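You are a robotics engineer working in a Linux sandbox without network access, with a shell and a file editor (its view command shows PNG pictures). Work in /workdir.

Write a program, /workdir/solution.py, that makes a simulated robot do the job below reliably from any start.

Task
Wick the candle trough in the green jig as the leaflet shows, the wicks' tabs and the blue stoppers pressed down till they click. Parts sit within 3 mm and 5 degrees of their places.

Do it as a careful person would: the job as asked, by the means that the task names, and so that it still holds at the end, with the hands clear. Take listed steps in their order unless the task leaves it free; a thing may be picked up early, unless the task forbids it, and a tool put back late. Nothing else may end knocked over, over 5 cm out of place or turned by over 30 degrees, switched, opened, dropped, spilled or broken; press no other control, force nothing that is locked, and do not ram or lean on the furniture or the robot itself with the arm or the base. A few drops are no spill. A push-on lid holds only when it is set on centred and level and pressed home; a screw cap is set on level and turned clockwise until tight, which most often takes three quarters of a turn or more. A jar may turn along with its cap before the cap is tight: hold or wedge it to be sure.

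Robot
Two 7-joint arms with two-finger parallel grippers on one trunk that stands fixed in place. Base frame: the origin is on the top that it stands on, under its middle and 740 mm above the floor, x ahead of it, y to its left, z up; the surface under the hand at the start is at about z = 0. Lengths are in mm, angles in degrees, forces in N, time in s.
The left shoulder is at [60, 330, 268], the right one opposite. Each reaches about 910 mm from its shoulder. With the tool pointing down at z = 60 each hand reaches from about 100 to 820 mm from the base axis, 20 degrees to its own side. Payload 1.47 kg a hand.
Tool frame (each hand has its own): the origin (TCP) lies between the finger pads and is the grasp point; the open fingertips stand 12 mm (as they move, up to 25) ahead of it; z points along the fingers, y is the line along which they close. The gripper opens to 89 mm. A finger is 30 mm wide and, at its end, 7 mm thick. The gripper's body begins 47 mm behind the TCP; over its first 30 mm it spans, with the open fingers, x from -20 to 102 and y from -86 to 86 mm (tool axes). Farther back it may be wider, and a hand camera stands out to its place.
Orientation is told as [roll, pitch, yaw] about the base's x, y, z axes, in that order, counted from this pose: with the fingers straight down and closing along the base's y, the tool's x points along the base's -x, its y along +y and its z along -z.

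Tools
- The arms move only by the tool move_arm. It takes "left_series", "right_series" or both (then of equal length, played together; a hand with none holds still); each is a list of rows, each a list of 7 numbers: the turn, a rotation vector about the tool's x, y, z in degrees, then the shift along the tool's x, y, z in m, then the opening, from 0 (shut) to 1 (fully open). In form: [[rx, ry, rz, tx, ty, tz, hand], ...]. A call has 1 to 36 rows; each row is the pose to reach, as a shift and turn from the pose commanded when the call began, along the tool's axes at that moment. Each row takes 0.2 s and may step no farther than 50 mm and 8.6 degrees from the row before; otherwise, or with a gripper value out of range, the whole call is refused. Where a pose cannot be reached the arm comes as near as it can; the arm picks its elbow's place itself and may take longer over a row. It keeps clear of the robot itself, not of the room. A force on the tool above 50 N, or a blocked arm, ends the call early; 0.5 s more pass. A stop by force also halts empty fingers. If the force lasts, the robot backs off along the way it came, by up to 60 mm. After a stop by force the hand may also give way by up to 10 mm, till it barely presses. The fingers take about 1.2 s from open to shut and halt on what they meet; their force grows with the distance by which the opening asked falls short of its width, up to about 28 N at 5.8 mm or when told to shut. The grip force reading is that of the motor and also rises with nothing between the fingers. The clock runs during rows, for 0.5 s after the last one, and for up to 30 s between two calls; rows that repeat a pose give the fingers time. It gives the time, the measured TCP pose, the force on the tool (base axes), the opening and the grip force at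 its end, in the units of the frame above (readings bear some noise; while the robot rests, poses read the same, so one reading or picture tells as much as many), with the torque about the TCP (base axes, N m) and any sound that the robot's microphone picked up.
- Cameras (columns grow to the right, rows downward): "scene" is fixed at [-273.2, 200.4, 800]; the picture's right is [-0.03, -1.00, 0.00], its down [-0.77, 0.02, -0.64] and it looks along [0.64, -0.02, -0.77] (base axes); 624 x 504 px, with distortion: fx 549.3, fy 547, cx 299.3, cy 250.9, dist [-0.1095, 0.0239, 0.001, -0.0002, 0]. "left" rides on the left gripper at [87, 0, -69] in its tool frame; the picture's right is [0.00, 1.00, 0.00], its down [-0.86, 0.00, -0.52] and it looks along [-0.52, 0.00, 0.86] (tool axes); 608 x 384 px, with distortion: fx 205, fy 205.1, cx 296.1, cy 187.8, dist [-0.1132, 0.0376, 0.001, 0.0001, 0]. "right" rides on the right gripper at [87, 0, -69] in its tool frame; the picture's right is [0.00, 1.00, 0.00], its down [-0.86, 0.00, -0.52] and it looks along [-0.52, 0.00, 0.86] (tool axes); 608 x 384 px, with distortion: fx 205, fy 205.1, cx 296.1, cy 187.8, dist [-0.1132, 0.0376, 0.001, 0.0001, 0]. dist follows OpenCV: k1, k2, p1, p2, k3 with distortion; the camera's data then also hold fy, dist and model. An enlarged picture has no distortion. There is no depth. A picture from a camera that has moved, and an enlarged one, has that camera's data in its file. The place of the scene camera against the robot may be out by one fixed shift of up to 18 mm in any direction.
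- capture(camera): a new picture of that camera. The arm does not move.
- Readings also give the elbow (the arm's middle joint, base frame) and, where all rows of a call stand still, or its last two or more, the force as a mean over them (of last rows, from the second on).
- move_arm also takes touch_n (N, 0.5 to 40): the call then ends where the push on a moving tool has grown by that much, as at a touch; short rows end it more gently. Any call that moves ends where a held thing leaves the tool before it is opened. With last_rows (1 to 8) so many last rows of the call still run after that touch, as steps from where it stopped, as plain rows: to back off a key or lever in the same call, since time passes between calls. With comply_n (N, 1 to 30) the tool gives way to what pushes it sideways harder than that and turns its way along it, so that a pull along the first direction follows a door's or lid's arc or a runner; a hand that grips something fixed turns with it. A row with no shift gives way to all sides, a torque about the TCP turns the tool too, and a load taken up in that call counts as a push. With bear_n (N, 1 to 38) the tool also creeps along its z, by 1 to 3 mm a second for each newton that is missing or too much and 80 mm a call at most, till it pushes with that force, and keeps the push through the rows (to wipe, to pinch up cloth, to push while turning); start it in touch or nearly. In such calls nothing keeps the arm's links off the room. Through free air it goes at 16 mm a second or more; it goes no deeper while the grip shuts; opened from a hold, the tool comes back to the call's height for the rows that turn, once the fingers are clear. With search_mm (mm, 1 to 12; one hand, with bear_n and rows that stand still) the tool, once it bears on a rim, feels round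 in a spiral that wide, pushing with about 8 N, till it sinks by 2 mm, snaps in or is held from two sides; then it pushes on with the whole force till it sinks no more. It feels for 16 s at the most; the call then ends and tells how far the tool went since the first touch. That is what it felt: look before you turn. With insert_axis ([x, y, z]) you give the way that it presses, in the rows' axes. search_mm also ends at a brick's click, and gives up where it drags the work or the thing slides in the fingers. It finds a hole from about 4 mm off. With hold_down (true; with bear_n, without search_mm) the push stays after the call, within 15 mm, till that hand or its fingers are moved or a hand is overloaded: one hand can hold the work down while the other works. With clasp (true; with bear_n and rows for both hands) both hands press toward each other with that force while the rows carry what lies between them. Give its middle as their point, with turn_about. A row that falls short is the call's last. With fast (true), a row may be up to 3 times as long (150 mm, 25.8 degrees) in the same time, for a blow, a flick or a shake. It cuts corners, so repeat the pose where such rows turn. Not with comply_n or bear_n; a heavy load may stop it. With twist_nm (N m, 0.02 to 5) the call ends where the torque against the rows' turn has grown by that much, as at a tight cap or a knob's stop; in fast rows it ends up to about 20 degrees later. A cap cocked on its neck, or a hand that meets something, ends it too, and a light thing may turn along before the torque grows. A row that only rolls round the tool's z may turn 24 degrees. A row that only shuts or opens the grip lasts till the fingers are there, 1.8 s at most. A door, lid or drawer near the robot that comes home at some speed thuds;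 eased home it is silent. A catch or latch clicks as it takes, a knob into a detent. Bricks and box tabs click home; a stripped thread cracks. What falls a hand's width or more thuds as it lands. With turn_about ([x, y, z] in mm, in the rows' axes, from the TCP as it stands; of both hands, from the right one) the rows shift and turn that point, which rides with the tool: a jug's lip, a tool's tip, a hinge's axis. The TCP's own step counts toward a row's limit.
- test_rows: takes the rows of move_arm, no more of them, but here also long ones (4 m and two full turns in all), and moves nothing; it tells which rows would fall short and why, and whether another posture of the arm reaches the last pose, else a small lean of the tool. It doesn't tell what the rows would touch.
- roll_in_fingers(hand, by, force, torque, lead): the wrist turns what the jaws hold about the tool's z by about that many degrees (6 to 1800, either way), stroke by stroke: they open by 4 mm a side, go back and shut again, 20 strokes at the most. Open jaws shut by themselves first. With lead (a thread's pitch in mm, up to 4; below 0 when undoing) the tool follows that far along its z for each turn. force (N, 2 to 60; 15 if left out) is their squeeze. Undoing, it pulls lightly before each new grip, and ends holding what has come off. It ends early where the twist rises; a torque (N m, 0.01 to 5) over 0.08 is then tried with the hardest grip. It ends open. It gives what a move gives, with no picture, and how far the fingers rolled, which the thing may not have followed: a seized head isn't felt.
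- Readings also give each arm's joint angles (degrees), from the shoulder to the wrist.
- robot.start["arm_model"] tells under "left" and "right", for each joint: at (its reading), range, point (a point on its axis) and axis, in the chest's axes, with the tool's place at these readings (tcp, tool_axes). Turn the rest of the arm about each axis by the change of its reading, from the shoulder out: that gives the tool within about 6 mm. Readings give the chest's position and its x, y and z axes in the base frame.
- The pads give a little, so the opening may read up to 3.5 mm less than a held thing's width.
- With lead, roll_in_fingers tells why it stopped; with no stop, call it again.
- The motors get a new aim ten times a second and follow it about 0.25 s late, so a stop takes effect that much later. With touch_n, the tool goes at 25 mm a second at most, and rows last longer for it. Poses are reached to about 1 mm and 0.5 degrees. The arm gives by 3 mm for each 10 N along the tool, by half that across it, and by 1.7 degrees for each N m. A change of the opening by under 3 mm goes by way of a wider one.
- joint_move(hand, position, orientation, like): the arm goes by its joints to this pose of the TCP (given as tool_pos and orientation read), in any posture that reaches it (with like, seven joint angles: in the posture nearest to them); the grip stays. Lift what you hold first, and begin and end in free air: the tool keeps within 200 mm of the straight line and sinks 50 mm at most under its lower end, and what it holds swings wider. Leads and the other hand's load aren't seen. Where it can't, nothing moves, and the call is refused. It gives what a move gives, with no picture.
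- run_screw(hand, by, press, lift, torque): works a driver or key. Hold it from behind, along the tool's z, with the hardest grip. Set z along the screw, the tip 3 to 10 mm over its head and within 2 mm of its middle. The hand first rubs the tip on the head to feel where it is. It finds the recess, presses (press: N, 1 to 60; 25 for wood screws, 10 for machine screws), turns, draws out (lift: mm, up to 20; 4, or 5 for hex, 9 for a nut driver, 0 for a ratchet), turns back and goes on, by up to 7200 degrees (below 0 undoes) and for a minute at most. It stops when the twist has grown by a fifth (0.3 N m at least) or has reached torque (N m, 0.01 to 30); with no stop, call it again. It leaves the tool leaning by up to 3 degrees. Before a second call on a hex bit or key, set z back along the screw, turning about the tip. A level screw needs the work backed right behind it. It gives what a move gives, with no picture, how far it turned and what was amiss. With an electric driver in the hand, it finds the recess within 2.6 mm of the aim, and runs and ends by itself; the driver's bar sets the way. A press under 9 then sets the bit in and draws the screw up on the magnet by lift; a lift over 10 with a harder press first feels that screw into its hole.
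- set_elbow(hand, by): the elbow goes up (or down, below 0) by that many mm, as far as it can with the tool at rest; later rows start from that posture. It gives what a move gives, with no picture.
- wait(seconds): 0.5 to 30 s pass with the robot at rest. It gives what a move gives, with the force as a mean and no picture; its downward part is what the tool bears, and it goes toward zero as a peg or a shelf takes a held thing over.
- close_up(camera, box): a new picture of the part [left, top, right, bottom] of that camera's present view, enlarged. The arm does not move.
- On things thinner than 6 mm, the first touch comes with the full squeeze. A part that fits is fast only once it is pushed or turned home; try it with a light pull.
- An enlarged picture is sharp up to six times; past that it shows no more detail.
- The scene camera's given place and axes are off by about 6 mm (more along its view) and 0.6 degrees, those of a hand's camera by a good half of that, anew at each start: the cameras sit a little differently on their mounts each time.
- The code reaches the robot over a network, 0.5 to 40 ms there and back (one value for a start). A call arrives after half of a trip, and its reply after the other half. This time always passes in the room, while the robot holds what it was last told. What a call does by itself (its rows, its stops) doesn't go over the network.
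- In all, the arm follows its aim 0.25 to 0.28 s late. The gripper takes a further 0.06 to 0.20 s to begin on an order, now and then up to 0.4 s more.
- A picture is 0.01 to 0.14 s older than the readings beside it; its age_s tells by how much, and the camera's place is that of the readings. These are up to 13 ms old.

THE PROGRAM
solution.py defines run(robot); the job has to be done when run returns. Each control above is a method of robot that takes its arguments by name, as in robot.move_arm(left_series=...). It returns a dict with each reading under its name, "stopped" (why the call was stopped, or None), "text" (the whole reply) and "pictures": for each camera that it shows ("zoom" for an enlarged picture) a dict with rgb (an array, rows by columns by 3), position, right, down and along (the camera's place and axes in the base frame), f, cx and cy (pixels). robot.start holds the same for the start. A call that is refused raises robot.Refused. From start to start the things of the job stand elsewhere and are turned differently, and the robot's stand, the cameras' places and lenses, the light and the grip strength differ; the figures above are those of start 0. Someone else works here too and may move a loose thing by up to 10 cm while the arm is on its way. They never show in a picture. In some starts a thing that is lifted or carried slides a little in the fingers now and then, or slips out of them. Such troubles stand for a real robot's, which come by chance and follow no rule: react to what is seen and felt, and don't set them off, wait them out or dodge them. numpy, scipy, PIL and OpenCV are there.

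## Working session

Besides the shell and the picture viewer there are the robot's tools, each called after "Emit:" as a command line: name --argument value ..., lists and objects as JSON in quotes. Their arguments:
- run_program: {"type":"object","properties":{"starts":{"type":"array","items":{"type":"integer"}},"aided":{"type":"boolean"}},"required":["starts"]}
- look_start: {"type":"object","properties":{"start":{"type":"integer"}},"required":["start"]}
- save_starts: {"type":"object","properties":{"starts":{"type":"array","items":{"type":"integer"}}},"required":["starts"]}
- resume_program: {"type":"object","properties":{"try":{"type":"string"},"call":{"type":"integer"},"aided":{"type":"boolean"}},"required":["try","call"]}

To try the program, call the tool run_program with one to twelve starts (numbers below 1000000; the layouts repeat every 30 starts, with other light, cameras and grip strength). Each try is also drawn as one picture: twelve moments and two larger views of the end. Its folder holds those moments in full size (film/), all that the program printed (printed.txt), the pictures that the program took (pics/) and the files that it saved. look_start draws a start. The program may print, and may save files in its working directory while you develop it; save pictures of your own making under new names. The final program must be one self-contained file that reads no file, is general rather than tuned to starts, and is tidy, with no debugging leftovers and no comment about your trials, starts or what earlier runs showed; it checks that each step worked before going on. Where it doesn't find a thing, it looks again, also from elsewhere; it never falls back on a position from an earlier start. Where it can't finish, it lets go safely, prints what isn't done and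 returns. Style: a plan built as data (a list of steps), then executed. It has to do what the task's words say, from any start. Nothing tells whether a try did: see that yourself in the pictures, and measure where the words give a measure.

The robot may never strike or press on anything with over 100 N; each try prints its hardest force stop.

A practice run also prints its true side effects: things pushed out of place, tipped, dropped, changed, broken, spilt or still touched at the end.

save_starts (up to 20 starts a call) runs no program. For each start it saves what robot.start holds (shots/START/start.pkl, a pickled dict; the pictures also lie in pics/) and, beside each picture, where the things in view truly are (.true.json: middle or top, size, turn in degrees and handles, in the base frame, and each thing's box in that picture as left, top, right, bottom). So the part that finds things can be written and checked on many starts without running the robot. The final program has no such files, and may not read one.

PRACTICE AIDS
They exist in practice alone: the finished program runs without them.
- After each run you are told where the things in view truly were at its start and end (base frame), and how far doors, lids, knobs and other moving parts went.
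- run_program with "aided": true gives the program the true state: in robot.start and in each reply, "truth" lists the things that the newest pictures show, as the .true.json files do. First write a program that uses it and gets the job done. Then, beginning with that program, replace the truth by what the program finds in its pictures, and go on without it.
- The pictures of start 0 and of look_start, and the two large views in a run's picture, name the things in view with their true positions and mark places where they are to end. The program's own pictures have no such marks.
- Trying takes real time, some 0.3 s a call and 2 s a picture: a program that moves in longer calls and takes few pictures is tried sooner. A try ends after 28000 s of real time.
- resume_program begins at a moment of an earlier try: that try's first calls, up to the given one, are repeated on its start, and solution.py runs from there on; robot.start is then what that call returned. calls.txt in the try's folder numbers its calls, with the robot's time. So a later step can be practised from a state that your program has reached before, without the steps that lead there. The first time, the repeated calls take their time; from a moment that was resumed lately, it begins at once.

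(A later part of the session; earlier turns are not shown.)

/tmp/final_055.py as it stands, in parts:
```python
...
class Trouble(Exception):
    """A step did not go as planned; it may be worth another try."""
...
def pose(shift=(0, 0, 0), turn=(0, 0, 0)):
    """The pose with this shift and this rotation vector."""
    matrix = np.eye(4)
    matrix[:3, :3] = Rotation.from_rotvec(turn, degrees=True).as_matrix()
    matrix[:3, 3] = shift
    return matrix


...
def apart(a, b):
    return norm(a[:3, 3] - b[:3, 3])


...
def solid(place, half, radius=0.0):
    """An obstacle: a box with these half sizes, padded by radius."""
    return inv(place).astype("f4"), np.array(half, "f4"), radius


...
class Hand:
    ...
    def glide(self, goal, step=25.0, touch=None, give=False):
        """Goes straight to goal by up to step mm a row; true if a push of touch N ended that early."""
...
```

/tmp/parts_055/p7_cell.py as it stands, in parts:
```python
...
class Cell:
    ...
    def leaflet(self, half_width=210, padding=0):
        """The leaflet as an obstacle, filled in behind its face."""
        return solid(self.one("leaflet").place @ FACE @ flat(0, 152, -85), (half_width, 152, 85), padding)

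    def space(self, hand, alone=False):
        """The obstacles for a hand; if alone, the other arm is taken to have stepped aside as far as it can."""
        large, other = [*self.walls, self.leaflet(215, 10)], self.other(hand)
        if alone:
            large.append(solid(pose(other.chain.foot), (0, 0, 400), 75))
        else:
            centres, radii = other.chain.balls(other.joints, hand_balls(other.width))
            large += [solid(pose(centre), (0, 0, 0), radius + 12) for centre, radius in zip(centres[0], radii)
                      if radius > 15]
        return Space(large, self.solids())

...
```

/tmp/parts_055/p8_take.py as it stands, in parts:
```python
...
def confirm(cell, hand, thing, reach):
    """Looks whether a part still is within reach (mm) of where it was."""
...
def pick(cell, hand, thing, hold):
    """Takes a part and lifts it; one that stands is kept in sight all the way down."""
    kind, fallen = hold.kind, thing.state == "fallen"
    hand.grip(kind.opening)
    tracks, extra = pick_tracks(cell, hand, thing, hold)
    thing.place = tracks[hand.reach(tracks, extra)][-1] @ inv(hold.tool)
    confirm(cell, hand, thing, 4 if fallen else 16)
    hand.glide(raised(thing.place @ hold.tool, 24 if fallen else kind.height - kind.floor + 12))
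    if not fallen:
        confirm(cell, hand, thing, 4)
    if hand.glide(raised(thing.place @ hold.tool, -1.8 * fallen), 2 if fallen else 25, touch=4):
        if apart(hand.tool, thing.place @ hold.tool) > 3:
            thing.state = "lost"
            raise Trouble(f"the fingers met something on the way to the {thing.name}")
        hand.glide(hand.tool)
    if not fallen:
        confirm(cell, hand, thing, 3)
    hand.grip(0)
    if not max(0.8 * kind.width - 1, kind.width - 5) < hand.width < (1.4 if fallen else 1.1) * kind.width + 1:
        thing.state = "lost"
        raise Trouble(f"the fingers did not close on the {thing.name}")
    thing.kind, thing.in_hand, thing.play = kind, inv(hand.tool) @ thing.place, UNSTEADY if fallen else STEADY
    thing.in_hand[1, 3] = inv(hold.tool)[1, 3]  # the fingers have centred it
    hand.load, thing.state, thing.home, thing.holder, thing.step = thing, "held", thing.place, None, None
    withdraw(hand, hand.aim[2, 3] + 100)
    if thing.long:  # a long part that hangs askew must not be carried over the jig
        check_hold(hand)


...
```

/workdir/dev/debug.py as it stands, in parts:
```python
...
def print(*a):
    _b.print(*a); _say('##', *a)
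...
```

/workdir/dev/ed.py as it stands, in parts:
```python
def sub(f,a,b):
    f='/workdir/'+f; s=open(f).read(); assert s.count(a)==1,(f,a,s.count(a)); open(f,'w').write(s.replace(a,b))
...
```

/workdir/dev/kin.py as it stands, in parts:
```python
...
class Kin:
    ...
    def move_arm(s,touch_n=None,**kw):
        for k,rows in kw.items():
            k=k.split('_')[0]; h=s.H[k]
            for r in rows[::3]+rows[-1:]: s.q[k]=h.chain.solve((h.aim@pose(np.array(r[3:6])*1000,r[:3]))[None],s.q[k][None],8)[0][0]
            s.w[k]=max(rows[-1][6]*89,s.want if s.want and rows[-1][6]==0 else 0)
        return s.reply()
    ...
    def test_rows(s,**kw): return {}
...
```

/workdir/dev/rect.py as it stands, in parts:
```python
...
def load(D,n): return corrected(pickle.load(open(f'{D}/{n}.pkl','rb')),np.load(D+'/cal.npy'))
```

Emit:
run_program --starts '[412,413,414,415,416,417,418,419,420,421,422,423]'

```text
start 412: the program ran to its end; ended at 503 s after 380 calls; force stops 0; side effects: none; picture: runs/056_start412/film.png
truly, at the start (base frame, mm): candle trough middle [547.0, 394.0, 23.0], turned -136.0 degrees; centring bar middle [327.0, 427.0, 16.0], turned -171.0 degrees; trough wick middle [182.0, 38.0, 51.0], turned -129.0 degrees; wick stopper middle [104.0, 197.0, 18.0], turned -103.0 degrees; trough wick middle [154.0, 3.0, 51.0], turned -129.0 degrees; wick stopper middle [92.0, 154.0, 18.0], turned -103.0 degrees; trough wick middle [125.0, -32.0, 51.0], turned -129.0 degrees; wick stopper middle [80.0, 111.0, 18.0], turned -103.0 degrees; leaflet middle [452.0, -1.0, 133.0], turned -152.0 degrees; bar rest middle [325.0, 440.0, 6.0], turned -171.0 degrees
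truly, at the end (base frame, mm): candle trough middle [327.0, 203.0, 35.0], turned -135.0 degrees; centring bar middle [327.0, 203.0, 62.0], turned -135.0 degrees; trough wick middle [288.0, 164.0, 62.0], turned -105.0 degrees; wick stopper middle [288.0, 164.0, 70.0], turned -148.0 degrees; trough wick middle [327.0, 203.0, 62.0], turned -75.0 degrees; wick stopper middle [327.0, 203.0, 70.0], turned -135.0 degrees; trough wick middle [366.0, 242.0, 62.0], turned -75.0 degrees; wick stopper middle [366.0, 242.0, 70.0], turned -18.0 degrees; leaflet middle [452.0, -1.0, 133.0], turned -152.0 degrees; stopper holder middle [91.0, 153.0, 7.0], turned -105.0 degrees; wick holder middle [153.0, 3.0, 7.0], turned -129.0 degrees; bar rest middle [325.0, 440.0, 6.0], turned -171.0 degrees
The trough is wicked.

start 413: the program ran to its end; ended at 491 s after 367 calls; force stops 0; side effects: none; picture: runs/056_start413/film.png
truly, at the start (base frame, mm): candle trough middle [558.0, 416.0, 23.0], turned -139.0 degrees; centring bar middle [381.0, 508.0, 16.0], turned -165.0 degrees; trough wick middle [320.0, 2.0, 51.0], turned -158.0 degrees; wick stopper middle [154.0, 188.0, 18.0], turned -113.0 degrees; trough wick middle [279.0, -15.0, 51.0], turned -158.0 degrees; wick stopper middle [135.0, 147.0, 18.0], turned -113.0 degrees; trough wick middle [237.0, -32.0, 51.0], turned -158.0 degrees; wick stopper middle [115.0, 106.0, 18.0], turned -113.0 degrees; leaflet middle [578.0, 18.0, 133.0], turned -138.0 degrees; wick holder middle [279.0, -15.0, 7.0], turned -158.0 degrees; bar rest middle [378.0, 521.0, 6.0], turned -165.0 degrees; stopper holder middle [135.0, 147.0, 7.0], turned -115.0 degrees
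truly, at the end (base frame, mm): candle trough middle [327.0, 203.0, 35.0], turned -135.0 degrees; centring bar middle [327.0, 203.0, 62.0], turned -135.0 degrees; trough wick middle [289.0, 164.0, 62.0], turned -135.0 degrees; wick stopper middle [288.0, 165.0, 70.0], turned -138.0 degrees; trough wick middle [327.0, 203.0, 62.0], turned -135.0 degrees; wick stopper middle [327.0, 203.0, 70.0], turned -48.0 degrees; trough wick middle [366.0, 242.0, 62.0], turned -105.0 degrees; wick stopper middle [366.0, 242.0, 70.0], turned -55.0 degrees; stopper holder middle [135.0, 147.0, 7.0], turned -115.0 degrees; wick holder middle [278.0, -14.0, 7.0], turned -158.0 degrees; leaflet middle [578.0, 18.0, 133.0], turned -138.0 degrees; bar rest middle [378.0, 521.0, 6.0], turned -165.0 degrees
The trough is wicked.

start 414: the program ran to its end; ended at 475 s after 350 calls; force stops 0; side effects: none; picture: runs/056_start414/film.png
truly, at the start (base frame, mm): candle trough middle [622.0, 346.0, 23.0], turned -119.0 degrees; centring bar middle [428.0, 460.0, 16.0], turned -164.0 degrees; trough wick middle [223.0, -49.0, 51.0], turned -100.0 degrees; wick stopper middle [185.0, 27.0, 18.0], turned -134.0 degrees; trough wick middle [215.0, -93.0, 51.0], turned -100.0 degrees; wick stopper middle [153.0, -4.0, 18.0], turned -134.0 degrees; trough wick middle [207.0, -138.0, 51.0], turned -100.0 degrees; wick stopper middle [120.0, -35.0, 18.0], turned -134.0 degrees; leaflet middle [603.0, 60.0, 133.0], turned -137.0 degrees; bar rest middle [425.0, 472.0, 6.0], turned -164.0 degrees; wick holder middle [215.0, -93.0, 7.0], turned -100.0 degrees; stopper holder middle [153.0, -4.0, 7.0], turned -136.0 degrees
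truly, at the end (base frame, mm): candle trough middle [328.0, 203.0, 35.0], turned -135.0 degrees; centring bar middle [328.0, 204.0, 62.0], turned -135.0 degrees; trough wick middle [289.0, 164.0, 62.0], turned -75.0 degrees; wick stopper middle [289.0, 165.0, 70.0], turned -100.0 degrees; trough wick middle [328.0, 203.0, 62.0], turned -45.0 degrees; wick stopper middle [328.0, 204.0, 70.0], turned -90.0 degrees; trough wick middle [367.0, 242.0, 62.0], turned -45.0 degrees; wick stopper middle [366.0, 242.0, 70.0], turned -96.0 degrees; leaflet middle [603.0, 60.0, 133.0], turned -137.0 degrees; bar rest middle [425.0, 472.0, 6.0], turned -164.0 degrees; stopper holder middle [152.0, -4.0, 7.0], turned -137.0 degrees; wick holder middle [215.0, -93.0, 7.0], turned -100.0 degrees
The trough is wicked.

start 415: the program ran to its end; ended at 532 s after 410 calls; force stops 0; side effects: none; picture: runs/056_start415/film.png
truly, at the start (base frame, mm): candle trough middle [611.0, 382.0, 23.0], turned -114.0 degrees; centring bar middle [383.0, 464.0, 16.0], turned -127.0 degrees; trough wick middle [230.0, 35.0, 51.0], turned -132.0 degrees; wick stopper middle [66.0, 169.0, 18.0], turned -161.0 degrees; trough wick middle [200.0, 2.0, 51.0], turned -132.0 degrees; wick stopper middle [23.0, 156.0, 18.0], turned -161.0 degrees; trough wick middle [169.0, -31.0, 51.0], turned -132.0 degrees; leaflet middle [616.0, 63.0, 133.0], turned -135.0 degrees; wick holder middle [200.0, 2.0, 7.0], turned -132.0 degrees; bar rest middle [373.0, 471.0, 6.0], turned -127.0 degrees
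truly, at the end (base frame, mm): candle trough middle [327.0, 203.0, 35.0], turned -135.0 degrees; centring bar middle [327.0, 203.0, 62.0], turned -135.0 degrees; trough wick middle [288.0, 164.0, 62.0], turned -105.0 degrees; wick stopper middle [288.0, 164.0, 70.0], turned -162.0 degrees; trough wick middle [327.0, 203.0, 62.0], turned -106.0 degrees; wick stopper middle [327.0, 203.0, 70.0], turned -66.0 degrees; trough wick middle [366.0, 242.0, 62.0], turned -75.0 degrees; wick stopper middle [366.0, 242.0, 70.0], turned -75.0 degrees; wick holder middle [199.0, 3.0, 7.0], turned -133.0 degrees; leaflet middle [616.0, 63.0, 133.0], turned -135.0 degrees; bar rest middle [373.0, 471.0, 6.0], turned -127.0 degrees; stopper holder middle [23.0, 157.0, 7.0], turned -164.0 degrees
The trough is wicked.

start 416: the program ran to its end; ended at 501 s after 377 calls; force stops 0; side effects: none; picture: runs/056_start416/film.png
truly, at the start (base frame, mm): candle trough middle [557.0, 322.0, 23.0], turned -142.0 degrees; centring bar middle [335.0, 479.0, 16.0], turned -123.0 degrees; trough wick middle [241.0, 54.0, 51.0], turned -158.0 degrees; wick stopper middle [165.0, 179.0, 18.0], turned -155.0 degrees; trough wick middle [200.0, 37.0, 51.0], turned -158.0 degrees; wick stopper middle [124.0, 162.0, 18.0], turned -155.0 degrees; trough wick middle [158.0, 20.0, 51.0], turned -158.0 degrees; wick stopper middle [82.0, 144.0, 18.0], turned -155.0 degrees; leaflet middle [533.0, 57.0, 133.0], turned -134.0 degrees; bar rest middle [324.0, 486.0, 6.0], turned -123.0 degrees; wick holder middle [200.0, 37.0, 7.0], turned -158.0 degrees; stopper holder middle [124.0, 162.0, 7.0], turned -157.0 degrees
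truly, at the end (base frame, mm): candle trough middle [327.0, 203.0, 35.0], turned -135.0 degrees; centring bar middle [327.0, 203.0, 62.0], turned -135.0 degrees; trough wick middle [288.0, 164.0, 62.0], turned -135.0 degrees; wick stopper middle [289.0, 164.0, 70.0], turned -164.0 degrees; trough wick middle [327.0, 203.0, 62.0], turned -135.0 degrees; wick stopper middle [327.0, 203.0, 70.0], turned -169.0 degrees; trough wick middle [366.0, 242.0, 62.0], turned -105.0 degrees; wick stopper middle [366.0, 242.0, 70.0], turned 166.0 degrees; leaflet middle [533.0, 57.0, 133.0], turned -134.0 degrees; wick holder middle [199.0, 37.0, 7.0], turned -158.0 degrees; stopper holder middle [124.0, 160.0, 7.0], turned -157.0 degrees; bar rest middle [324.0, 486.0, 6.0], turned -123.0 degrees
The trough is wicked.

start 417: the program ran to its end; ended at 563 s after 418 calls; force stops 0; side effects: none; picture: runs/056_start417/film.png
truly, at the start (base frame, mm): candle trough middle [562.0, 342.0, 23.0], turned -149.0 degrees; centring bar middle [388.0, 494.0, 16.0], turned -132.0 degrees; trough wick middle [203.0, -25.0, 51.0], turned -151.0 degrees; wick stopper middle [104.0, 227.0, 18.0], turned -119.0 degrees; trough wick middle [163.0, -47.0, 51.0], turned -151.0 degrees; wick stopper middle [81.0, 188.0, 18.0], turned -119.0 degrees; trough wick middle [124.0, -69.0, 51.0], turned -151.0 degrees; wick stopper middle [57.0, 150.0, 18.0], turned -119.0 degrees; leaflet middle [624.0, 67.0, 133.0], turned -140.0 degrees; bar rest middle [378.0, 503.0, 6.0], turned -132.0 degrees
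truly, at the end (base frame, mm): candle trough middle [327.0, 203.0, 35.0], turned -135.0 degrees; centring bar middle [327.0, 203.0, 62.0], turned -135.0 degrees; trough wick middle [288.0, 164.0, 62.0], turned -135.0 degrees; wick stopper middle [288.0, 164.0, 70.0], turned -137.0 degrees; trough wick middle [327.0, 203.0, 62.0], turned -105.0 degrees; wick stopper middle [327.0, 203.0, 70.0], turned -138.0 degrees; trough wick middle [366.0, 241.0, 62.0], turned -105.0 degrees; wick stopper middle [366.0, 241.0, 70.0], turned -60.0 degrees; stopper holder middle [80.0, 188.0, 7.0], turned -121.0 degrees; leaflet middle [624.0, 67.0, 133.0], turned -140.0 degrees; wick holder middle [163.0, -47.0, 7.0], turned -151.0 degrees; bar rest middle [378.0, 503.0, 6.0], turned -132.0 degrees
the fingers did not close on the stopper; trying again
the left hand did not get where it was sent (out of reach); trying again
The trough is wicked.

start 418: the program ran to its end; ended at 527 s after 385 calls; force stops 0; side effects: none; picture: runs/056_start418/film.png
truly, at the start (base frame, mm): candle trough middle [563.0, 387.0, 23.0], turned -118.0 degrees; centring bar middle [460.0, 517.0, 16.0], turned -148.0 degrees; trough wick middle [227.0, 49.0, 51.0], turned -119.0 degrees; wick stopper middle [87.0, 164.0, 18.0], turned -122.0 degrees; trough wick middle [206.0, 10.0, 51.0], turned -119.0 degrees; wick stopper middle [62.0, 127.0, 18.0], turned -122.0 degrees; wick stopper middle [36.0, 90.0, 18.0], turned -122.0 degrees; leaflet middle [509.0, 49.0, 133.0], turned -130.0 degrees; bar rest middle [453.0, 528.0, 6.0], turned -148.0 degrees; wick holder middle [206.0, 10.0, 7.0], turned -119.0 degrees
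truly, at the end (base frame, mm): candle trough middle [327.0, 203.0, 35.0], turned -135.0 degrees; centring bar middle [328.0, 203.0, 62.0], turned -135.0 degrees; trough wick middle [289.0, 164.0, 62.0], turned -105.0 degrees; wick stopper middle [289.0, 164.0, 70.0], turned -130.0 degrees; trough wick middle [327.0, 203.0, 62.0], turned -75.0 degrees; wick stopper middle [328.0, 203.0, 70.0], turned -92.0 degrees; trough wick middle [366.0, 242.0, 62.0], turned -75.0 degrees; wick stopper middle [366.0, 242.0, 70.0], turned -44.0 degrees; leaflet middle [509.0, 49.0, 133.0], turned -130.0 degrees; wick holder middle [206.0, 10.0, 7.0], turned -119.0 degrees; stopper holder middle [62.0, 127.0, 7.0], turned -125.0 degrees
The trough is wicked.

start 419: the program ran to its end; ended at 516 s after 370 calls; force stops 0; side effects: none; picture: runs/056_start419/film.png
truly, at the start (base frame, mm): candle trough middle [609.0, 364.0, 23.0], turned -156.0 degrees; centring bar middle [421.0, 459.0, 16.0], turned -132.0 degrees; trough wick middle [250.0, 48.0, 51.0], turned -156.0 degrees; wick stopper middle [103.0, 220.0, 18.0], turned -99.0 degrees; trough wick middle [209.0, 29.0, 51.0], turned -156.0 degrees; wick stopper middle [94.0, 176.0, 18.0], turned -99.0 degrees; trough wick middle [168.0, 11.0, 51.0], turned -156.0 degrees; wick stopper middle [85.0, 132.0, 18.0], turned -99.0 degrees; leaflet middle [410.0, -38.0, 133.0], turned -130.0 degrees; bar rest middle [411.0, 467.0, 6.0], turned -132.0 degrees; wick holder middle [209.0, 29.0, 7.0], turned -156.0 degrees
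truly, at the end (base frame, mm): candle trough middle [328.0, 203.0, 35.0], turned -135.0 degrees; centring bar middle [328.0, 203.0, 62.0], turned -135.0 degrees; trough wick middle [289.0, 164.0, 62.0], turned -135.0 degrees; wick stopper middle [289.0, 164.0, 70.0], turned -158.0 degrees; trough wick middle [328.0, 203.0, 62.0], turned -135.0 degrees; wick stopper middle [328.0, 203.0, 70.0], turned -177.0 degrees; trough wick middle [367.0, 241.0, 62.0], turned -105.0 degrees; wick stopper middle [367.0, 241.0, 70.0], turned -65.0 degrees; leaflet middle [410.0, -38.0, 133.0], turned -130.0 degrees; wick holder middle [209.0, 29.0, 7.0], turned -155.0 degrees; stopper holder middle [94.0, 176.0, 7.0], turned -102.0 degrees; bar rest middle [411.0, 467.0, 6.0], turned -132.0 degrees
the trough is not where it was; trying again
The trough is wicked.

start 420: the program ran to its end; ended at 596 s after 436 calls; force stops 0; side effects: none; picture: runs/056_start420/film.png
truly, at the start (base frame, mm): candle trough middle [565.0, 360.0, 23.0], turned -95.0 degrees; centring bar middle [376.0, 417.0, 16.0], turned -140.0 degrees; trough wick middle [160.0, 1.0, 51.0], turned -109.0 degrees; wick stopper middle [147.0, 175.0, 18.0], turned -130.0 degrees; trough wick middle [146.0, -41.0, 51.0], turned -109.0 degrees; wick stopper middle [117.0, 142.0, 18.0], turned -130.0 degrees; trough wick middle [131.0, -84.0, 51.0], turned -109.0 degrees; wick stopper middle [87.0, 109.0, 18.0], turned -130.0 degrees; leaflet middle [429.0, -7.0, 133.0], turned -138.0 degrees; bar rest middle [368.0, 427.0, 6.0], turned -140.0 degrees
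truly, at the end (base frame, mm): candle trough middle [328.0, 203.0, 35.0], turned -135.0 degrees; centring bar middle [328.0, 203.0, 62.0], turned -135.0 degrees; trough wick middle [289.0, 164.0, 62.0], turned -135.0 degrees; wick stopper middle [289.0, 164.0, 70.0], turned -129.0 degrees; trough wick middle [328.0, 203.0, 62.0], turned -124.0 degrees; wick stopper middle [328.0, 203.0, 70.0], turned -175.0 degrees; trough wick middle [367.0, 242.0, 62.0], turned -45.0 degrees; wick stopper middle [367.0, 242.0, 70.0], turned -160.0 degrees; leaflet middle [429.0, -7.0, 133.0], turned -138.0 degrees; stopper holder middle [116.0, 142.0, 7.0], turned -132.0 degrees; bar rest middle [368.0, 427.0, 6.0], turned -140.0 degrees; wick holder middle [145.0, -41.0, 7.0], turned -109.0 degrees
the wick left the fingers; trying again
The trough is wicked.

start 421: the program ran to its end; ended at 518 s after 364 calls; force stops 0; side effects: none; picture: runs/056_start421/film.png
truly, at the start (base frame, mm): candle trough middle [169.0, 25.0, 23.0], turned -29.0 degrees; centring bar middle [-12.0, -117.0, 16.0], turned -49.0 degrees; trough wick middle [542.0, -268.0, 51.0], turned -65.0 degrees; wick stopper middle [232.0, -387.0, 18.0], turned -7.0 degrees; trough wick middle [561.0, -309.0, 51.0], turned -65.0 degrees; wick stopper middle [276.0, -394.0, 18.0], turned -7.0 degrees; trough wick middle [580.0, -350.0, 51.0], turned -65.0 degrees; wick stopper middle [321.0, -401.0, 18.0], turned -7.0 degrees; stopper holder middle [276.0, -394.0, 7.0], turned -9.0 degrees; leaflet middle [548.0, 20.0, 133.0], turned -48.0 degrees; wick holder middle [561.0, -309.0, 7.0], turned -65.0 degrees
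truly, at the end (base frame, mm): candle trough middle [293.0, -168.0, 35.0], turned -45.0 degrees; centring bar middle [293.0, -168.0, 62.0], turned -45.0 degrees; trough wick middle [332.0, -207.0, 62.0], turned -45.0 degrees; wick stopper middle [331.0, -207.0, 70.0], turned -69.0 degrees; trough wick middle [293.0, -168.0, 62.0], turned -15.0 degrees; wick stopper middle [293.0, -168.0, 70.0], turned 31.0 degrees; trough wick middle [254.0, -129.0, 62.0], turned -15.0 degrees; wick stopper middle [254.0, -129.0, 70.0], turned -19.0 degrees; stopper holder middle [276.0, -394.0, 7.0], turned -9.0 degrees; leaflet middle [548.0, 20.0, 133.0], turned -48.0 degrees; bar rest middle [-22.0, -126.0, 6.0], turned -49.0 degrees; wick holder middle [560.0, -309.0, 7.0], turned -65.0 degrees
The trough is wicked.

start 422: the program ran to its end; ended at 521 s after 381 calls; force stops 0; side effects: none; picture: runs/056_start422/film.png
truly, at the start (base frame, mm): candle trough middle [576.0, 392.0, 23.0], turned -155.0 degrees; centring bar middle [434.0, 446.0, 16.0], turned -136.0 degrees; trough wick middle [268.0, 47.0, 51.0], turned -141.0 degrees; wick stopper middle [134.0, 235.0, 18.0], turned -107.0 degrees; trough wick middle [234.0, 19.0, 51.0], turned -141.0 degrees; wick stopper middle [119.0, 193.0, 18.0], turned -107.0 degrees; trough wick middle [199.0, -10.0, 51.0], turned -141.0 degrees; wick stopper middle [105.0, 150.0, 18.0], turned -107.0 degrees; leaflet middle [554.0, -8.0, 133.0], turned -145.0 degrees; bar rest middle [425.0, 455.0, 6.0], turned -136.0 degrees; wick holder middle [234.0, 19.0, 7.0], turned -141.0 degrees; stopper holder middle [119.0, 193.0, 7.0], turned -109.0 degrees
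truly, at the end (base frame, mm): candle trough middle [327.0, 203.0, 35.0], turned -135.0 degrees; centring bar middle [327.0, 203.0, 62.0], turned -135.0 degrees; trough wick middle [288.0, 165.0, 62.0], turned -135.0 degrees; wick stopper middle [289.0, 164.0, 70.0], turned -124.0 degrees; trough wick middle [327.0, 203.0, 62.0], turned -105.0 degrees; wick stopper middle [327.0, 203.0, 70.0], turned -119.0 degrees; trough wick middle [366.0, 242.0, 62.0], turned -105.0 degrees; wick stopper middle [366.0, 242.0, 70.0], turned -146.0 degrees; wick holder middle [233.0, 20.0, 7.0], turned -141.0 degrees; stopper holder middle [119.0, 190.0, 7.0], turned -109.0 degrees; leaflet middle [554.0, -8.0, 133.0], turned -145.0 degrees; bar rest middle [425.0, 455.0, 6.0], turned -136.0 degrees
The trough is wicked.

start 423: the program ran to its end; ended at 461 s after 328 calls; force stops 0; side effects: none; picture: runs/056_start423/film.png
truly, at the start (base frame, mm): candle trough middle [620.0, 303.0, 23.0], turned -112.0 degrees; centring bar middle [472.0, 490.0, 16.0], turned -144.0 degrees; trough wick middle [184.0, 15.0, 51.0], turned -136.0 degrees; wick stopper middle [163.0, 131.0, 18.0], turned -155.0 degrees; trough wick middle [152.0, -17.0, 51.0], turned -136.0 degrees; wick stopper middle [121.0, 113.0, 18.0], turned -155.0 degrees; trough wick middle [120.0, -48.0, 51.0], turned -136.0 degrees; wick stopper middle [80.0, 96.0, 18.0], turned -155.0 degrees; leaflet middle [459.0, -23.0, 133.0], turned -122.0 degrees; bar rest middle [464.0, 500.0, 6.0], turned -144.0 degrees; wick holder middle [152.0, -17.0, 7.0], turned -136.0 degrees
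truly, at the end (base frame, mm): candle trough middle [328.0, 202.0, 35.0], turned -135.0 degrees; centring bar middle [328.0, 203.0, 62.0], turned -135.0 degrees; trough wick middle [289.0, 163.0, 62.0], turned -105.0 degrees; wick stopper middle [289.0, 164.0, 70.0], turned -124.0 degrees; trough wick middle [328.0, 202.0, 62.0], turned -105.0 degrees; wick stopper middle [328.0, 203.0, 70.0], turned -107.0 degrees; trough wick middle [366.0, 241.0, 62.0], turned -75.0 degrees; wick stopper middle [367.0, 242.0, 70.0], turned -49.0 degrees; leaflet middle [459.0, -23.0, 133.0], turned -122.0 degrees; stopper holder middle [122.0, 113.0, 7.0], turned -157.0 degrees; wick holder middle [151.0, -16.0, 7.0], turned -135.0 degrees; bar rest middle [464.0, 500.0, 6.0], turned -144.0 degrees
The trough is wicked.
```

```bash
cd /workdir; ls runs/056_start417; ls runs/056_start417/pics | wc -l; wc -l runs/056_start417/calls.txt; sed -n 255,345p runs/056_start417/calls.txt | cut -c1-220
```

```text
calls.txt
film
film.png
pics
printed.txt
solution.py
134
418 runs/056_start417/calls.txt
255 358.5 s joint_move
256 360.0 s wait
257 360.0 s capture
258 362.2 s joint_move
259 363.7 s wait
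260 363.7 s capture
261 366.2 s move_arm
262 369.3 s joint_move
263 369.3 s test_rows
264 370.9 s wait
265 370.9 s close_up
266 373.3 s move_arm
267 374.8 s wait
268 374.8 s close_up
269 376.8 s move_arm
270 378.3 s wait
271 378.3 s close_up
272 379.6 s move_arm
273 381.8 s move_arm
274 383.3 s joint_move
275 383.3 s test_rows
276 384.8 s wait
277 384.8 s close_up
278 387.1 s move_arm
279 387.8 s move_arm
280 388.5 s move_arm
281 389.2 s move_arm
282 389.9 s move_arm
283 390.7 s move_arm
284 391.4 s move_arm
285 392.1 s move_arm
286 392.9 s move_arm
287 394.0 s move_arm
288 395.5 s move_arm
289 396.6 s joint_move
290 396.6 s test_rows
291 397.7 s move_arm
292 403.9 s move_arm
293 404.8 s move_arm
294 405.7 s move_arm
295 406.7 s move_arm
296 407.6 s move_arm
297 408.5 s move_arm
298 409.4 s move_arm
299 410.4 s move_arm
300 411.3 s move_arm
301 418.0 s move_arm
302 421.1 s joint_move
303 423.2 s joint_move
304 425.1 s move_arm
305 427.4 s joint_move
306 429.5 s joint_move
307 431.6 s joint_move
308 431.6 s test_rows
309 432.6 s joint_move
310 432.6 s test_rows
311 434.1 s wait
312 434.1 s close_up
313 436.4 s move_arm
314 437.9 s wait
315 437.9 s close_up
316 439.4 s move_arm
317 440.9 s wait
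318 440.9 s close_up
319 442.6 s move_arm
320 444.2 s move_arm
321 446.6 s move_arm
322 447.7 s move_arm
323 449.4 s joint_move
324 450.7 s joint_move
325 452.2 s wait
326 452.2 s close_up
327 453.6 s joint_move
328 455.1 s wait
329 455.1 s capture
330 456.5 s joint_move
331 457.7 s joint_move
332 459.2 s wait
333 459.2 s capture
334 461.3 s joint_move
335 463.2 s joint_move
336 464.7 s wait
337 464.7 s close_up
338 470.0 s move_arm
339 472.2 s joint_move
340 474.3 s joint_move
341 474.3 s test_rows
342 475.8 s wait
343 475.8 s close_up
344 478.2 s move_arm
345 479.7 s wait
```

```bash
cd /workdir && ls runs/056_start417/pics | grep png | tail -28 | tr '\n' ' '; cat dev/lab.py; sed -n 345,372p runs/056_start417/calls.txt | cut -c1-220
```

```text
237_zoom.png 240_zoom.png 244_zoom.png 251_zoom.png 279_right.png 282_right.png 288_right.png 291_zoom.png 294_right.png 297_right.png 303_zoom.png 306_zoom.png 309_zoom.png 315_zoom.png 353_zoom.png 356_zoom.png 359_zoom.png 367_zoom.png 370_left.png 375_left.png 379_zoom.png 385_zoom.png 388_zoom.png 392_zoom.png 398_zoom.png 412_zoom.png 460_zoom.png 463_left.png import sys
from PIL import Image, ImageDraw
import glob
run, out, cols = sys.argv[1], sys.argv[2], int(sys.argv[3])
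files=[glob.glob(f'runs/{run}/pics/{int(n):03d}_*.png')[0] for n in sys.argv[4:]]
w=1500//cols; h=int(w*0.66)
M=Image.new('RGB',(w*cols,h*((len(files)+cols-1)//cols)))
for k,f in enumerate(files):
    i=Image.open(f).convert('RGB'); i.thumbnail((w,h),Image.LANCZOS); ImageDraw.Draw(i).text((3,3),f.split('/')[-1],fill=(255,255,0)); M.paste(i,((k%cols)*w,(k//cols)*h))
M.save(out)
345 479.7 s wait
346 479.7 s close_up
347 481.8 s move_arm
348 483.3 s wait
349 483.3 s close_up
350 484.8 s move_arm
351 487.0 s move_arm
352 488.6 s joint_move
353 488.6 s test_rows
354 490.1 s wait
355 490.1 s close_up
356 492.0 s move_arm
357 492.8 s move_arm
358 493.5 s move_arm
359 494.2 s move_arm
360 494.9 s move_arm
361 495.7 s move_arm
362 496.4 s move_arm
363 497.1 s move_arm
364 497.8 s move_arm
365 498.6 s move_arm
366 499.3 s move_arm
367 500.8 s move_arm
368 502.3 s wait
369 502.3 s close_up
370 504.3 s move_arm
371 505.0 s move_arm
372 505.7 s move_arm
```

```bash
cd /workdir && python dev/lab.py 056_start417 v/a.png 4 353 356 359 367 370 375 379 385 388 392 398 412
```

```text
(no output)
```

View /workdir/v/a.png

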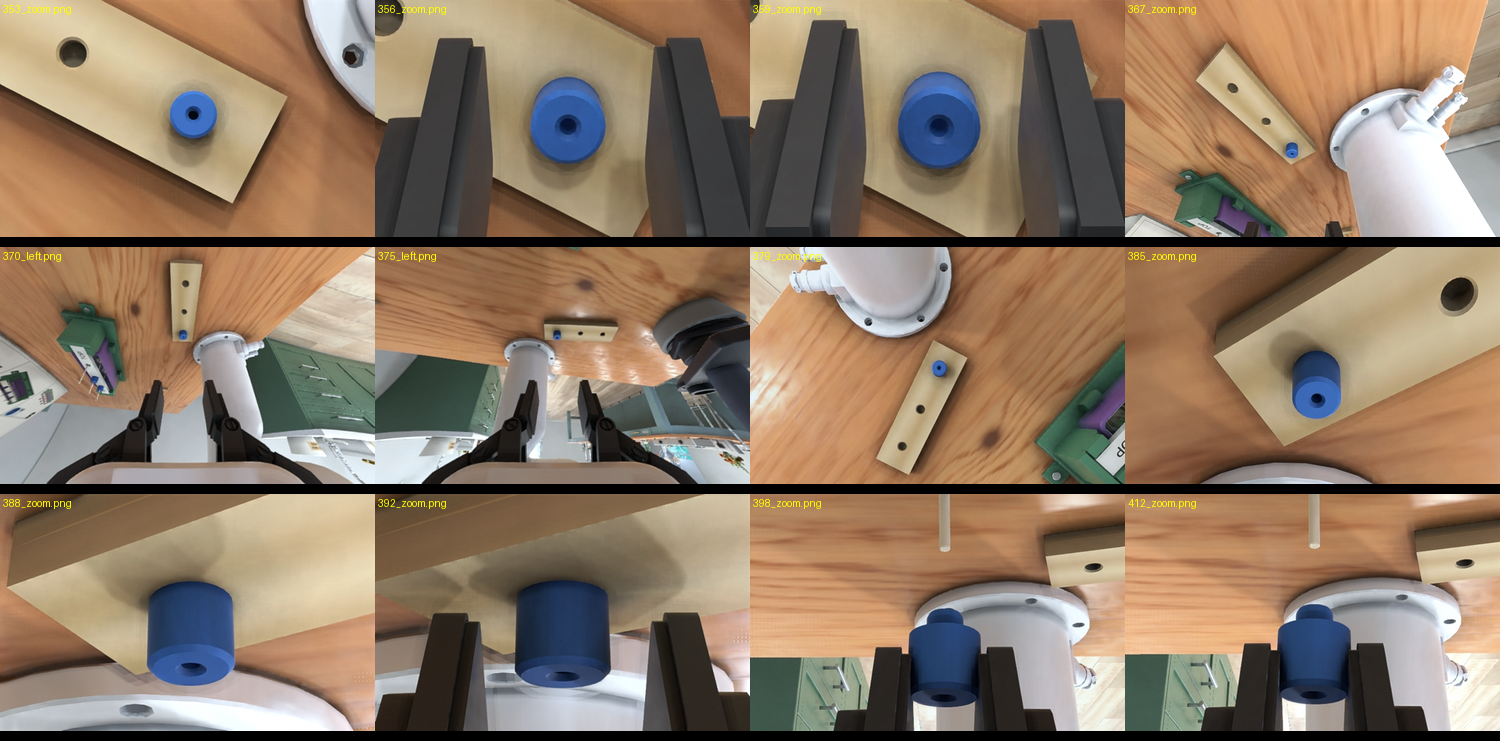

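```bash
cd /workdir && cat > solution.py <<'EOF'
def run(robot):
    def show(r):
        print(r["text"][:900] if "text" in r else r.keys()); print('-----')
    show(robot.start)
    show(robot.move_arm(left_series=[[0, 0, 0, 0, 0, 0, 0]]))
    show(robot.capture(camera="left"))
    show(robot.move_arm(left_series=[[0, 0, 0, 0, 0, 0, 0]]))
    show(robot.capture(camera="left"))
    show(robot.capture(camera="scene"))
EOF
```

```text
(no output)
```

Emit:
resume_program --try "056_start417" --call 317

```text
start 417: the program ran to its end; ended at 444 s after 5 calls; force stops 0; side effects: wk stopper0 is still touched; picture: runs/057_start417/film.png
truly, at the start (base frame, mm): candle trough middle [562.0, 342.0, 23.0], turned -149.0 degrees; centring bar middle [388.0, 494.0, 16.0], turned -132.0 degrees; trough wick middle [203.0, -25.0, 51.0], turned -151.0 degrees; wick stopper middle [104.0, 227.0, 18.0], turned -119.0 degrees; trough wick middle [163.0, -47.0, 51.0], turned -151.0 degrees; wick stopper middle [81.0, 188.0, 18.0], turned -119.0 degrees; trough wick middle [124.0, -69.0, 51.0], turned -151.0 degrees; wick stopper middle [57.0, 150.0, 18.0], turned -119.0 degrees; leaflet middle [624.0, 67.0, 133.0], turned -140.0 degrees; bar rest middle [378.0, 503.0, 6.0], turned -132.0 degrees
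truly, at the end (base frame, mm): candle trough middle [327.0, 203.0, 35.0], turned -135.0 degrees; centring bar middle [327.0, 202.0, 62.0], turned -135.0 degrees; trough wick middle [288.0, 164.0, 62.0], turned -135.0 degrees; wick stopper middle [104.0, 227.0, 18.0], turned -119.0 degrees; trough wick middle [327.0, 203.0, 62.0], turned -105.0 degrees; wick stopper middle [327.0, 202.0, 70.0], turned -152.0 degrees; trough wick middle [366.0, 242.0, 62.0], turned -105.0 degrees; wick stopper middle [366.0, 241.0, 70.0], turned -64.0 degrees; stopper holder middle [81.0, 188.0, 7.0], turned -121.0 degrees; wick holder middle [163.0, -47.0, 7.0], turned -151.0 degrees; bar rest middle [378.0, 503.0, 6.0], turned -132.0 degrees
time_s: 442.1
left_tool_pos: [106.8, 226.9, 53.2]
left_orientation: [0.2, 30.0, -4.0]
left_force: [-0.9, 0.0, -0.2]
left_mean force: [-0.05, 0.02, 0.05]
left_moment: [0.03, 0.07, -0.02]
left_gripper_width: 27.2
left_grip_force: 0.0
left_joint angles: [87.6, -79.3, -83.9, 175.3, -53.6, 86.8, -104.7]
left_elbow: [100.7, 620.0, 325.1]
right_tool_pos: [46.7, -124.9, 891.0]
right_orientation: [69.1, -38.1, 18.0]
right_force: [0.5, 0.4, 0.0]
right_mean force: [-0.1, -0.23, 0.22]
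right_moment: [-0.05, 0.0, 0.01]
right_gripper_width: 9.9
right_grip_force: 0.1
right_joint angles: [93.8, -33.2, -0.7, 56.4, 1.4, 83.1, -131.0]
right_elbow: [69.1, -446.0, 539.8]
chest position: [0.1, 0.0, 268.2]
chest axes: [[1.0, 0.0, 0.0], [0.0, 1.0, 0.0], [0.0, 0.0, 1.0]]
-----
time_s: 443.4
left_tool_pos: [106.9, 227.0, 53.2]
left_orientation: [0.2, 30.0, -4.0]
left_force: [0.4, 0.3, 0.2]
left_mean force: [-0.09, -0.03, 0.16]
left_moment: [0.01, 0.03, 0.02]
left_gripper_width: 13.6
left_grip_force: 27.9
left_joint angles: [87.7, -79.3, -83.9, 175.3, -53.6, 86.9, -104.7]
left_elbow: [100.7, 620.0, 325.1]
right_tool_pos: [46.7, -124.9, 891.1]
right_orientation: [69.1, -38.1, 18.0]
right_force: [0.3, 0.1, 0.5]
right_mean force: [-0.06, -0.1, 0.14]
right_moment: [-0.04, 0.0, -0.03]
right_gripper_width: 9.9
right_grip_force: 0.0
right_joint angles: [93.8, -33.2, -0.7, 56.4, 1.4, 83.1, -131.0]
right_elbow: [69.1, -446.0, 539.8]
left joints allow a turn about the tool's z of: [10.0, -270.0]
chest position: [0.1, 0.0, 268.2]
chest axes: [[1.0, 0.0, 0.0], [0.0, 1.0, 0.0], [0.0, 0.0, 1.0]]
-----
taken
-----
time_s: 444.2
left_tool_pos: [106.9, 227.0, 53.2]
left_orientation: [0.2, 30.0, -4.0]
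left_force: [0.3, -0.6, -0.3]
left_mean force: [-0.15, 0.26, 0.22]
left_moment: [-0.01, 0.01, 0.01]
left_gripper_width: 13.6
left_grip_force: 27.4
left_joint angles: [87.6, -79.3, -83.9, 175.3, -53.6, 86.9, -104.7]
left_elbow: [100.7, 620.0, 325.1]
right_tool_pos: [46.7, -124.9, 891.0]
right_orientation: [69.1, -38.1, 18.0]
right_force: [-1.0, 0.6, 0.3]
right_mean force: [-0.09, -0.15, -0.14]
right_moment: [0.0, -0.01, 0.06]
right_gripper_width: 9.9
right_grip_force: 0.1
right_joint angles: [93.8, -33.2, -0.7, 56.4, 1.4, 83.1, -131.0]
right_elbow: [69.1, -446.0, 539.8]
left joints allow a turn about the tool's z of: [10.0, -270.0]
chest position: [0.1, 0.0, 268.2]
chest axes: [[1.0, 0.0, 0.0], [0.0, 1.0, 0.0], [0.0, 0.0, 1.0]]
-----
taken
-----
taken
-----
```

```bash
cd /workdir && cat > solution.py <<'EOF'
import numpy as np
from scipy.spatial.transform import Rotation
def run(robot):
    def show(r):
        print(r.get('stopped'), '|', '\n'.join(l for l in r["text"].split('\n') if not l.startswith(('right_','chest')))); print('-----')
    show(robot.start)
    R = Rotation.from_euler('xyz', robot.start['left_orientation'], degrees=True).as_matrix() @ np.diag([-1, 1, -1])
    rows = [[0, 0, 0, *(R.T @ np.array([0, 0, -d]) / 1000).tolist(), 27 / 89] for d in (8, 16, 20, 22, 23)]
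    print(robot.test_rows(left_series=rows))
    show(robot.move_arm(left_series=rows, touch_n=4))
    show(robot.move_arm(left_series=[[0, 0, 0, *(R.T @ np.array([0, 0, d]) / 1000).tolist(), 27 / 89] for d in (20, 40)]))
EOF
```

```text
(no output)
```

Emit:
resume_program --try "056_start417" --call 314

```text
start 417: the program ran to its end; ended at 441 s after 3 calls; force stops 0; side effects: none; picture: runs/058_start417/film.png
truly, at the start (base frame, mm): candle trough middle [562.0, 342.0, 23.0], turned -149.0 degrees; centring bar middle [388.0, 494.0, 16.0], turned -132.0 degrees; trough wick middle [203.0, -25.0, 51.0], turned -151.0 degrees; wick stopper middle [104.0, 227.0, 18.0], turned -119.0 degrees; trough wick middle [163.0, -47.0, 51.0], turned -151.0 degrees; wick stopper middle [81.0, 188.0, 18.0], turned -119.0 degrees; trough wick middle [124.0, -69.0, 51.0], turned -151.0 degrees; wick stopper middle [57.0, 150.0, 18.0], turned -119.0 degrees; leaflet middle [624.0, 67.0, 133.0], turned -140.0 degrees; bar rest middle [378.0, 503.0, 6.0], turned -132.0 degrees
truly, at the end (base frame, mm): candle trough middle [327.0, 203.0, 35.0], turned -135.0 degrees; centring bar middle [327.0, 202.0, 62.0], turned -135.0 degrees; trough wick middle [288.0, 164.0, 62.0], turned -135.0 degrees; wick stopper middle [104.0, 227.0, 18.0], turned -119.0 degrees; trough wick middle [327.0, 203.0, 62.0], turned -105.0 degrees; wick stopper middle [327.0, 202.0, 70.0], turned -152.0 degrees; trough wick middle [366.0, 242.0, 62.0], turned -105.0 degrees; wick stopper middle [366.0, 241.0, 70.0], turned -64.0 degrees; stopper holder middle [81.0, 188.0, 7.0], turned -121.0 degrees; wick holder middle [163.0, -47.0, 7.0], turned -151.0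 degrees; bar rest middle [378.0, 503.0, 6.0], turned -132.0 degrees
None | time_s: 439.1
left_tool_pos: [106.5, 226.4, 67.9]
left_orientation: [0.2, 30.0, -4.0]
left_force: [-0.9, 0.0, -0.2]
left_mean force: [-0.05, 0.02, 0.05]
left_moment: [0.03, 0.07, -0.02]
left_gripper_width: 27.2
left_grip_force: 0.0
left_joint angles: [87.3, -80.9, -79.2, 175.0, -49.1, 88.9, -104.1]
left_elbow: [98.7, 621.0, 321.1]
-----
{'stopped': None, 'text': "left hand would fall short: row 3, 4, 5 (row 3: the arm would meet the robot's body; short by 5.0 mm and 0.0 degrees; no clear posture reaches the last pose from here; it does with the tool turned by [1.0, 15.0, 0.0] degrees about the base axes)", 'left hand would fall short': "row 3, 4, 5 (row 3: the arm would meet the robot's body; short by 5.0 mm and 0.0 degrees; no clear posture reaches the last pose from here; it does with the tool turned by [1.0, 15.0, 0.0] degrees about the base axes)", 'pictures': {}}
None | time_s: 440.4
left_tool_pos: [106.8, 226.5, 53.6]
left_orientation: [0.1, 30.0, -4.0]
left_force: [-0.4, -0.4, 0.1]
left_moment: [0.02, 0.03, 0.02]
left_gripper_width: 27.2
left_grip_force: 0.0
left_joint angles: [87.7, -79.4, -83.8, 175.3, -53.5, 86.9, -104.5]
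left_elbow: [100.8, 619.8, 327.3]
left hand out of reach, approached as far as the arm can: row 3 (row 3: the arm would meet the robot's body; short by 6.0 mm and 0.0 degrees)
left joints allow a turn about the tool's z of: [10.0, 0.0]
-----
None | time_s: 441.3
left_tool_pos: [106.7, 226.3, 93.3]
left_orientation: [0.1, 29.9, -4.0]
left_force: [0.6, 0.2, -0.4]
left_moment: [-0.02, -0.04, 0.02]
left_gripper_width: 27.2
left_grip_force: 0.0
left_joint angles: [87.6, -84.0, -71.8, 173.8, -42.1, 92.7, -102.7]
left_elbow: [97.4, 621.9, 315.6]
left joints allow a turn about the tool's z of: [10.0, -10.0]
-----
```

```bash
cd /workdir && cp /tmp/final_055.py solution.py && python - <<'EOF'
import glob,pickle,numpy as np,re
seen={}
for f in glob.glob('shots/*/start.pkl'):
    n=int(f.split('/')[1]); s=pickle.load(open(f,'rb')); seen.setdefault(n%30,[]).append(np.round(s['pictures']['scene']['position']).astype(int))
for k in sorted(seen): print(k,*seen[k])
EOF
```

```text
0 [-277   98  802] [-289   80  764] [-292  142  767] [-273  200  800]
1 [ 530 -819  804] [  437 -1034  1018] [ 437 -926 1119] [ 606 -894  500]
2 [-717  395  491] [-911  314 1048] [743 748 710]
3 [ 357 1094  339] [-254 -153  744]
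4 [-133  129  803] [-350  230 1119] [-754  121  441]
5 [-73  68 857] [314 984 590] [-84 114 877]
6 [-618  260  857] [-484  294 1012] [ 269  605 1311]
7 [-584  -77  486] [-503  -18  660] [-507    2  656]
8 [-321  172  770] [-200  121  857] [-656   17  878]
9 [-233  -36  667] [ 53 221 931] [114 246 952]
11 [385 762 741] [600 817 600] [ 77 252 966]
12 [-261  -84  751] [-165  167  907] [-532 -172  957]
13 [ 559 -902  657] [ 871 -810  430] [ 695 -748  752]
14 [-581 -109  818] [-636 -258  577] [-248  150  770]
15 [-128  123  798] [-75 129 841] [-116 -125  688]
16 [-742    8  822] [609 650 826] [-385   -5  717]
17 [-157 -226  884] [ -37 -391  855] [-107  103  998]
18 [-427  648 1195] [ -98  114 1063] [-175  200 1036]
19 [-326 -179  502] [-84 -63 871] [ 101  319 1015]
```

```bash
cd /workdir && python - <<'EOF'
exec(open('/workdir/dev/ed.py').read())
sub('parts/p7_cell.py', '''        large, other = [*self.walls, self.leaflet(215, 10)], self.other(hand)
''', '''        scene_camera = solid(pose(self.robot.start["pictures"]["scene"]["position"]), (0, 0, 0), 60)
        large, other = [*self.walls, scene_camera, self.leaflet(215, 10)], self.other(hand)
''')
sub('parts/p8_take.py', '''        hand.glide(hand.tool)
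    if not fallen:
        confirm(cell, hand, thing, 3)
''', '''        hand.glide(hand.tool)
    elif apart(hand.tool, hand.aim) > 4:
        hand.aim = hand.tool
        raise Trouble(f"the {hand.side} hand stopped short of the {thing.name}")
    if not fallen:
        confirm(cell, hand, thing, 3)
''')
EOF
./build.sh final; awk 'length>120' parts/*.py; diff /tmp/final_055.py solution.py
```

```text
1759 solution.py
926c926,927
<         large, other = [*self.walls, self.leaflet(215, 10)], self.other(hand)
---
>         scene_camera = solid(pose(self.robot.start["pictures"]["scene"]["position"]), (0, 0, 0), 60)
>         large, other = [*self.walls, scene_camera, self.leaflet(215, 10)], self.other(hand)
1229a1231,1233
>     elif apart(hand.tool, hand.aim) > 4:
>         hand.aim = hand.tool
>         raise Trouble(f"the {hand.side} hand stopped short of the {thing.name}")
```

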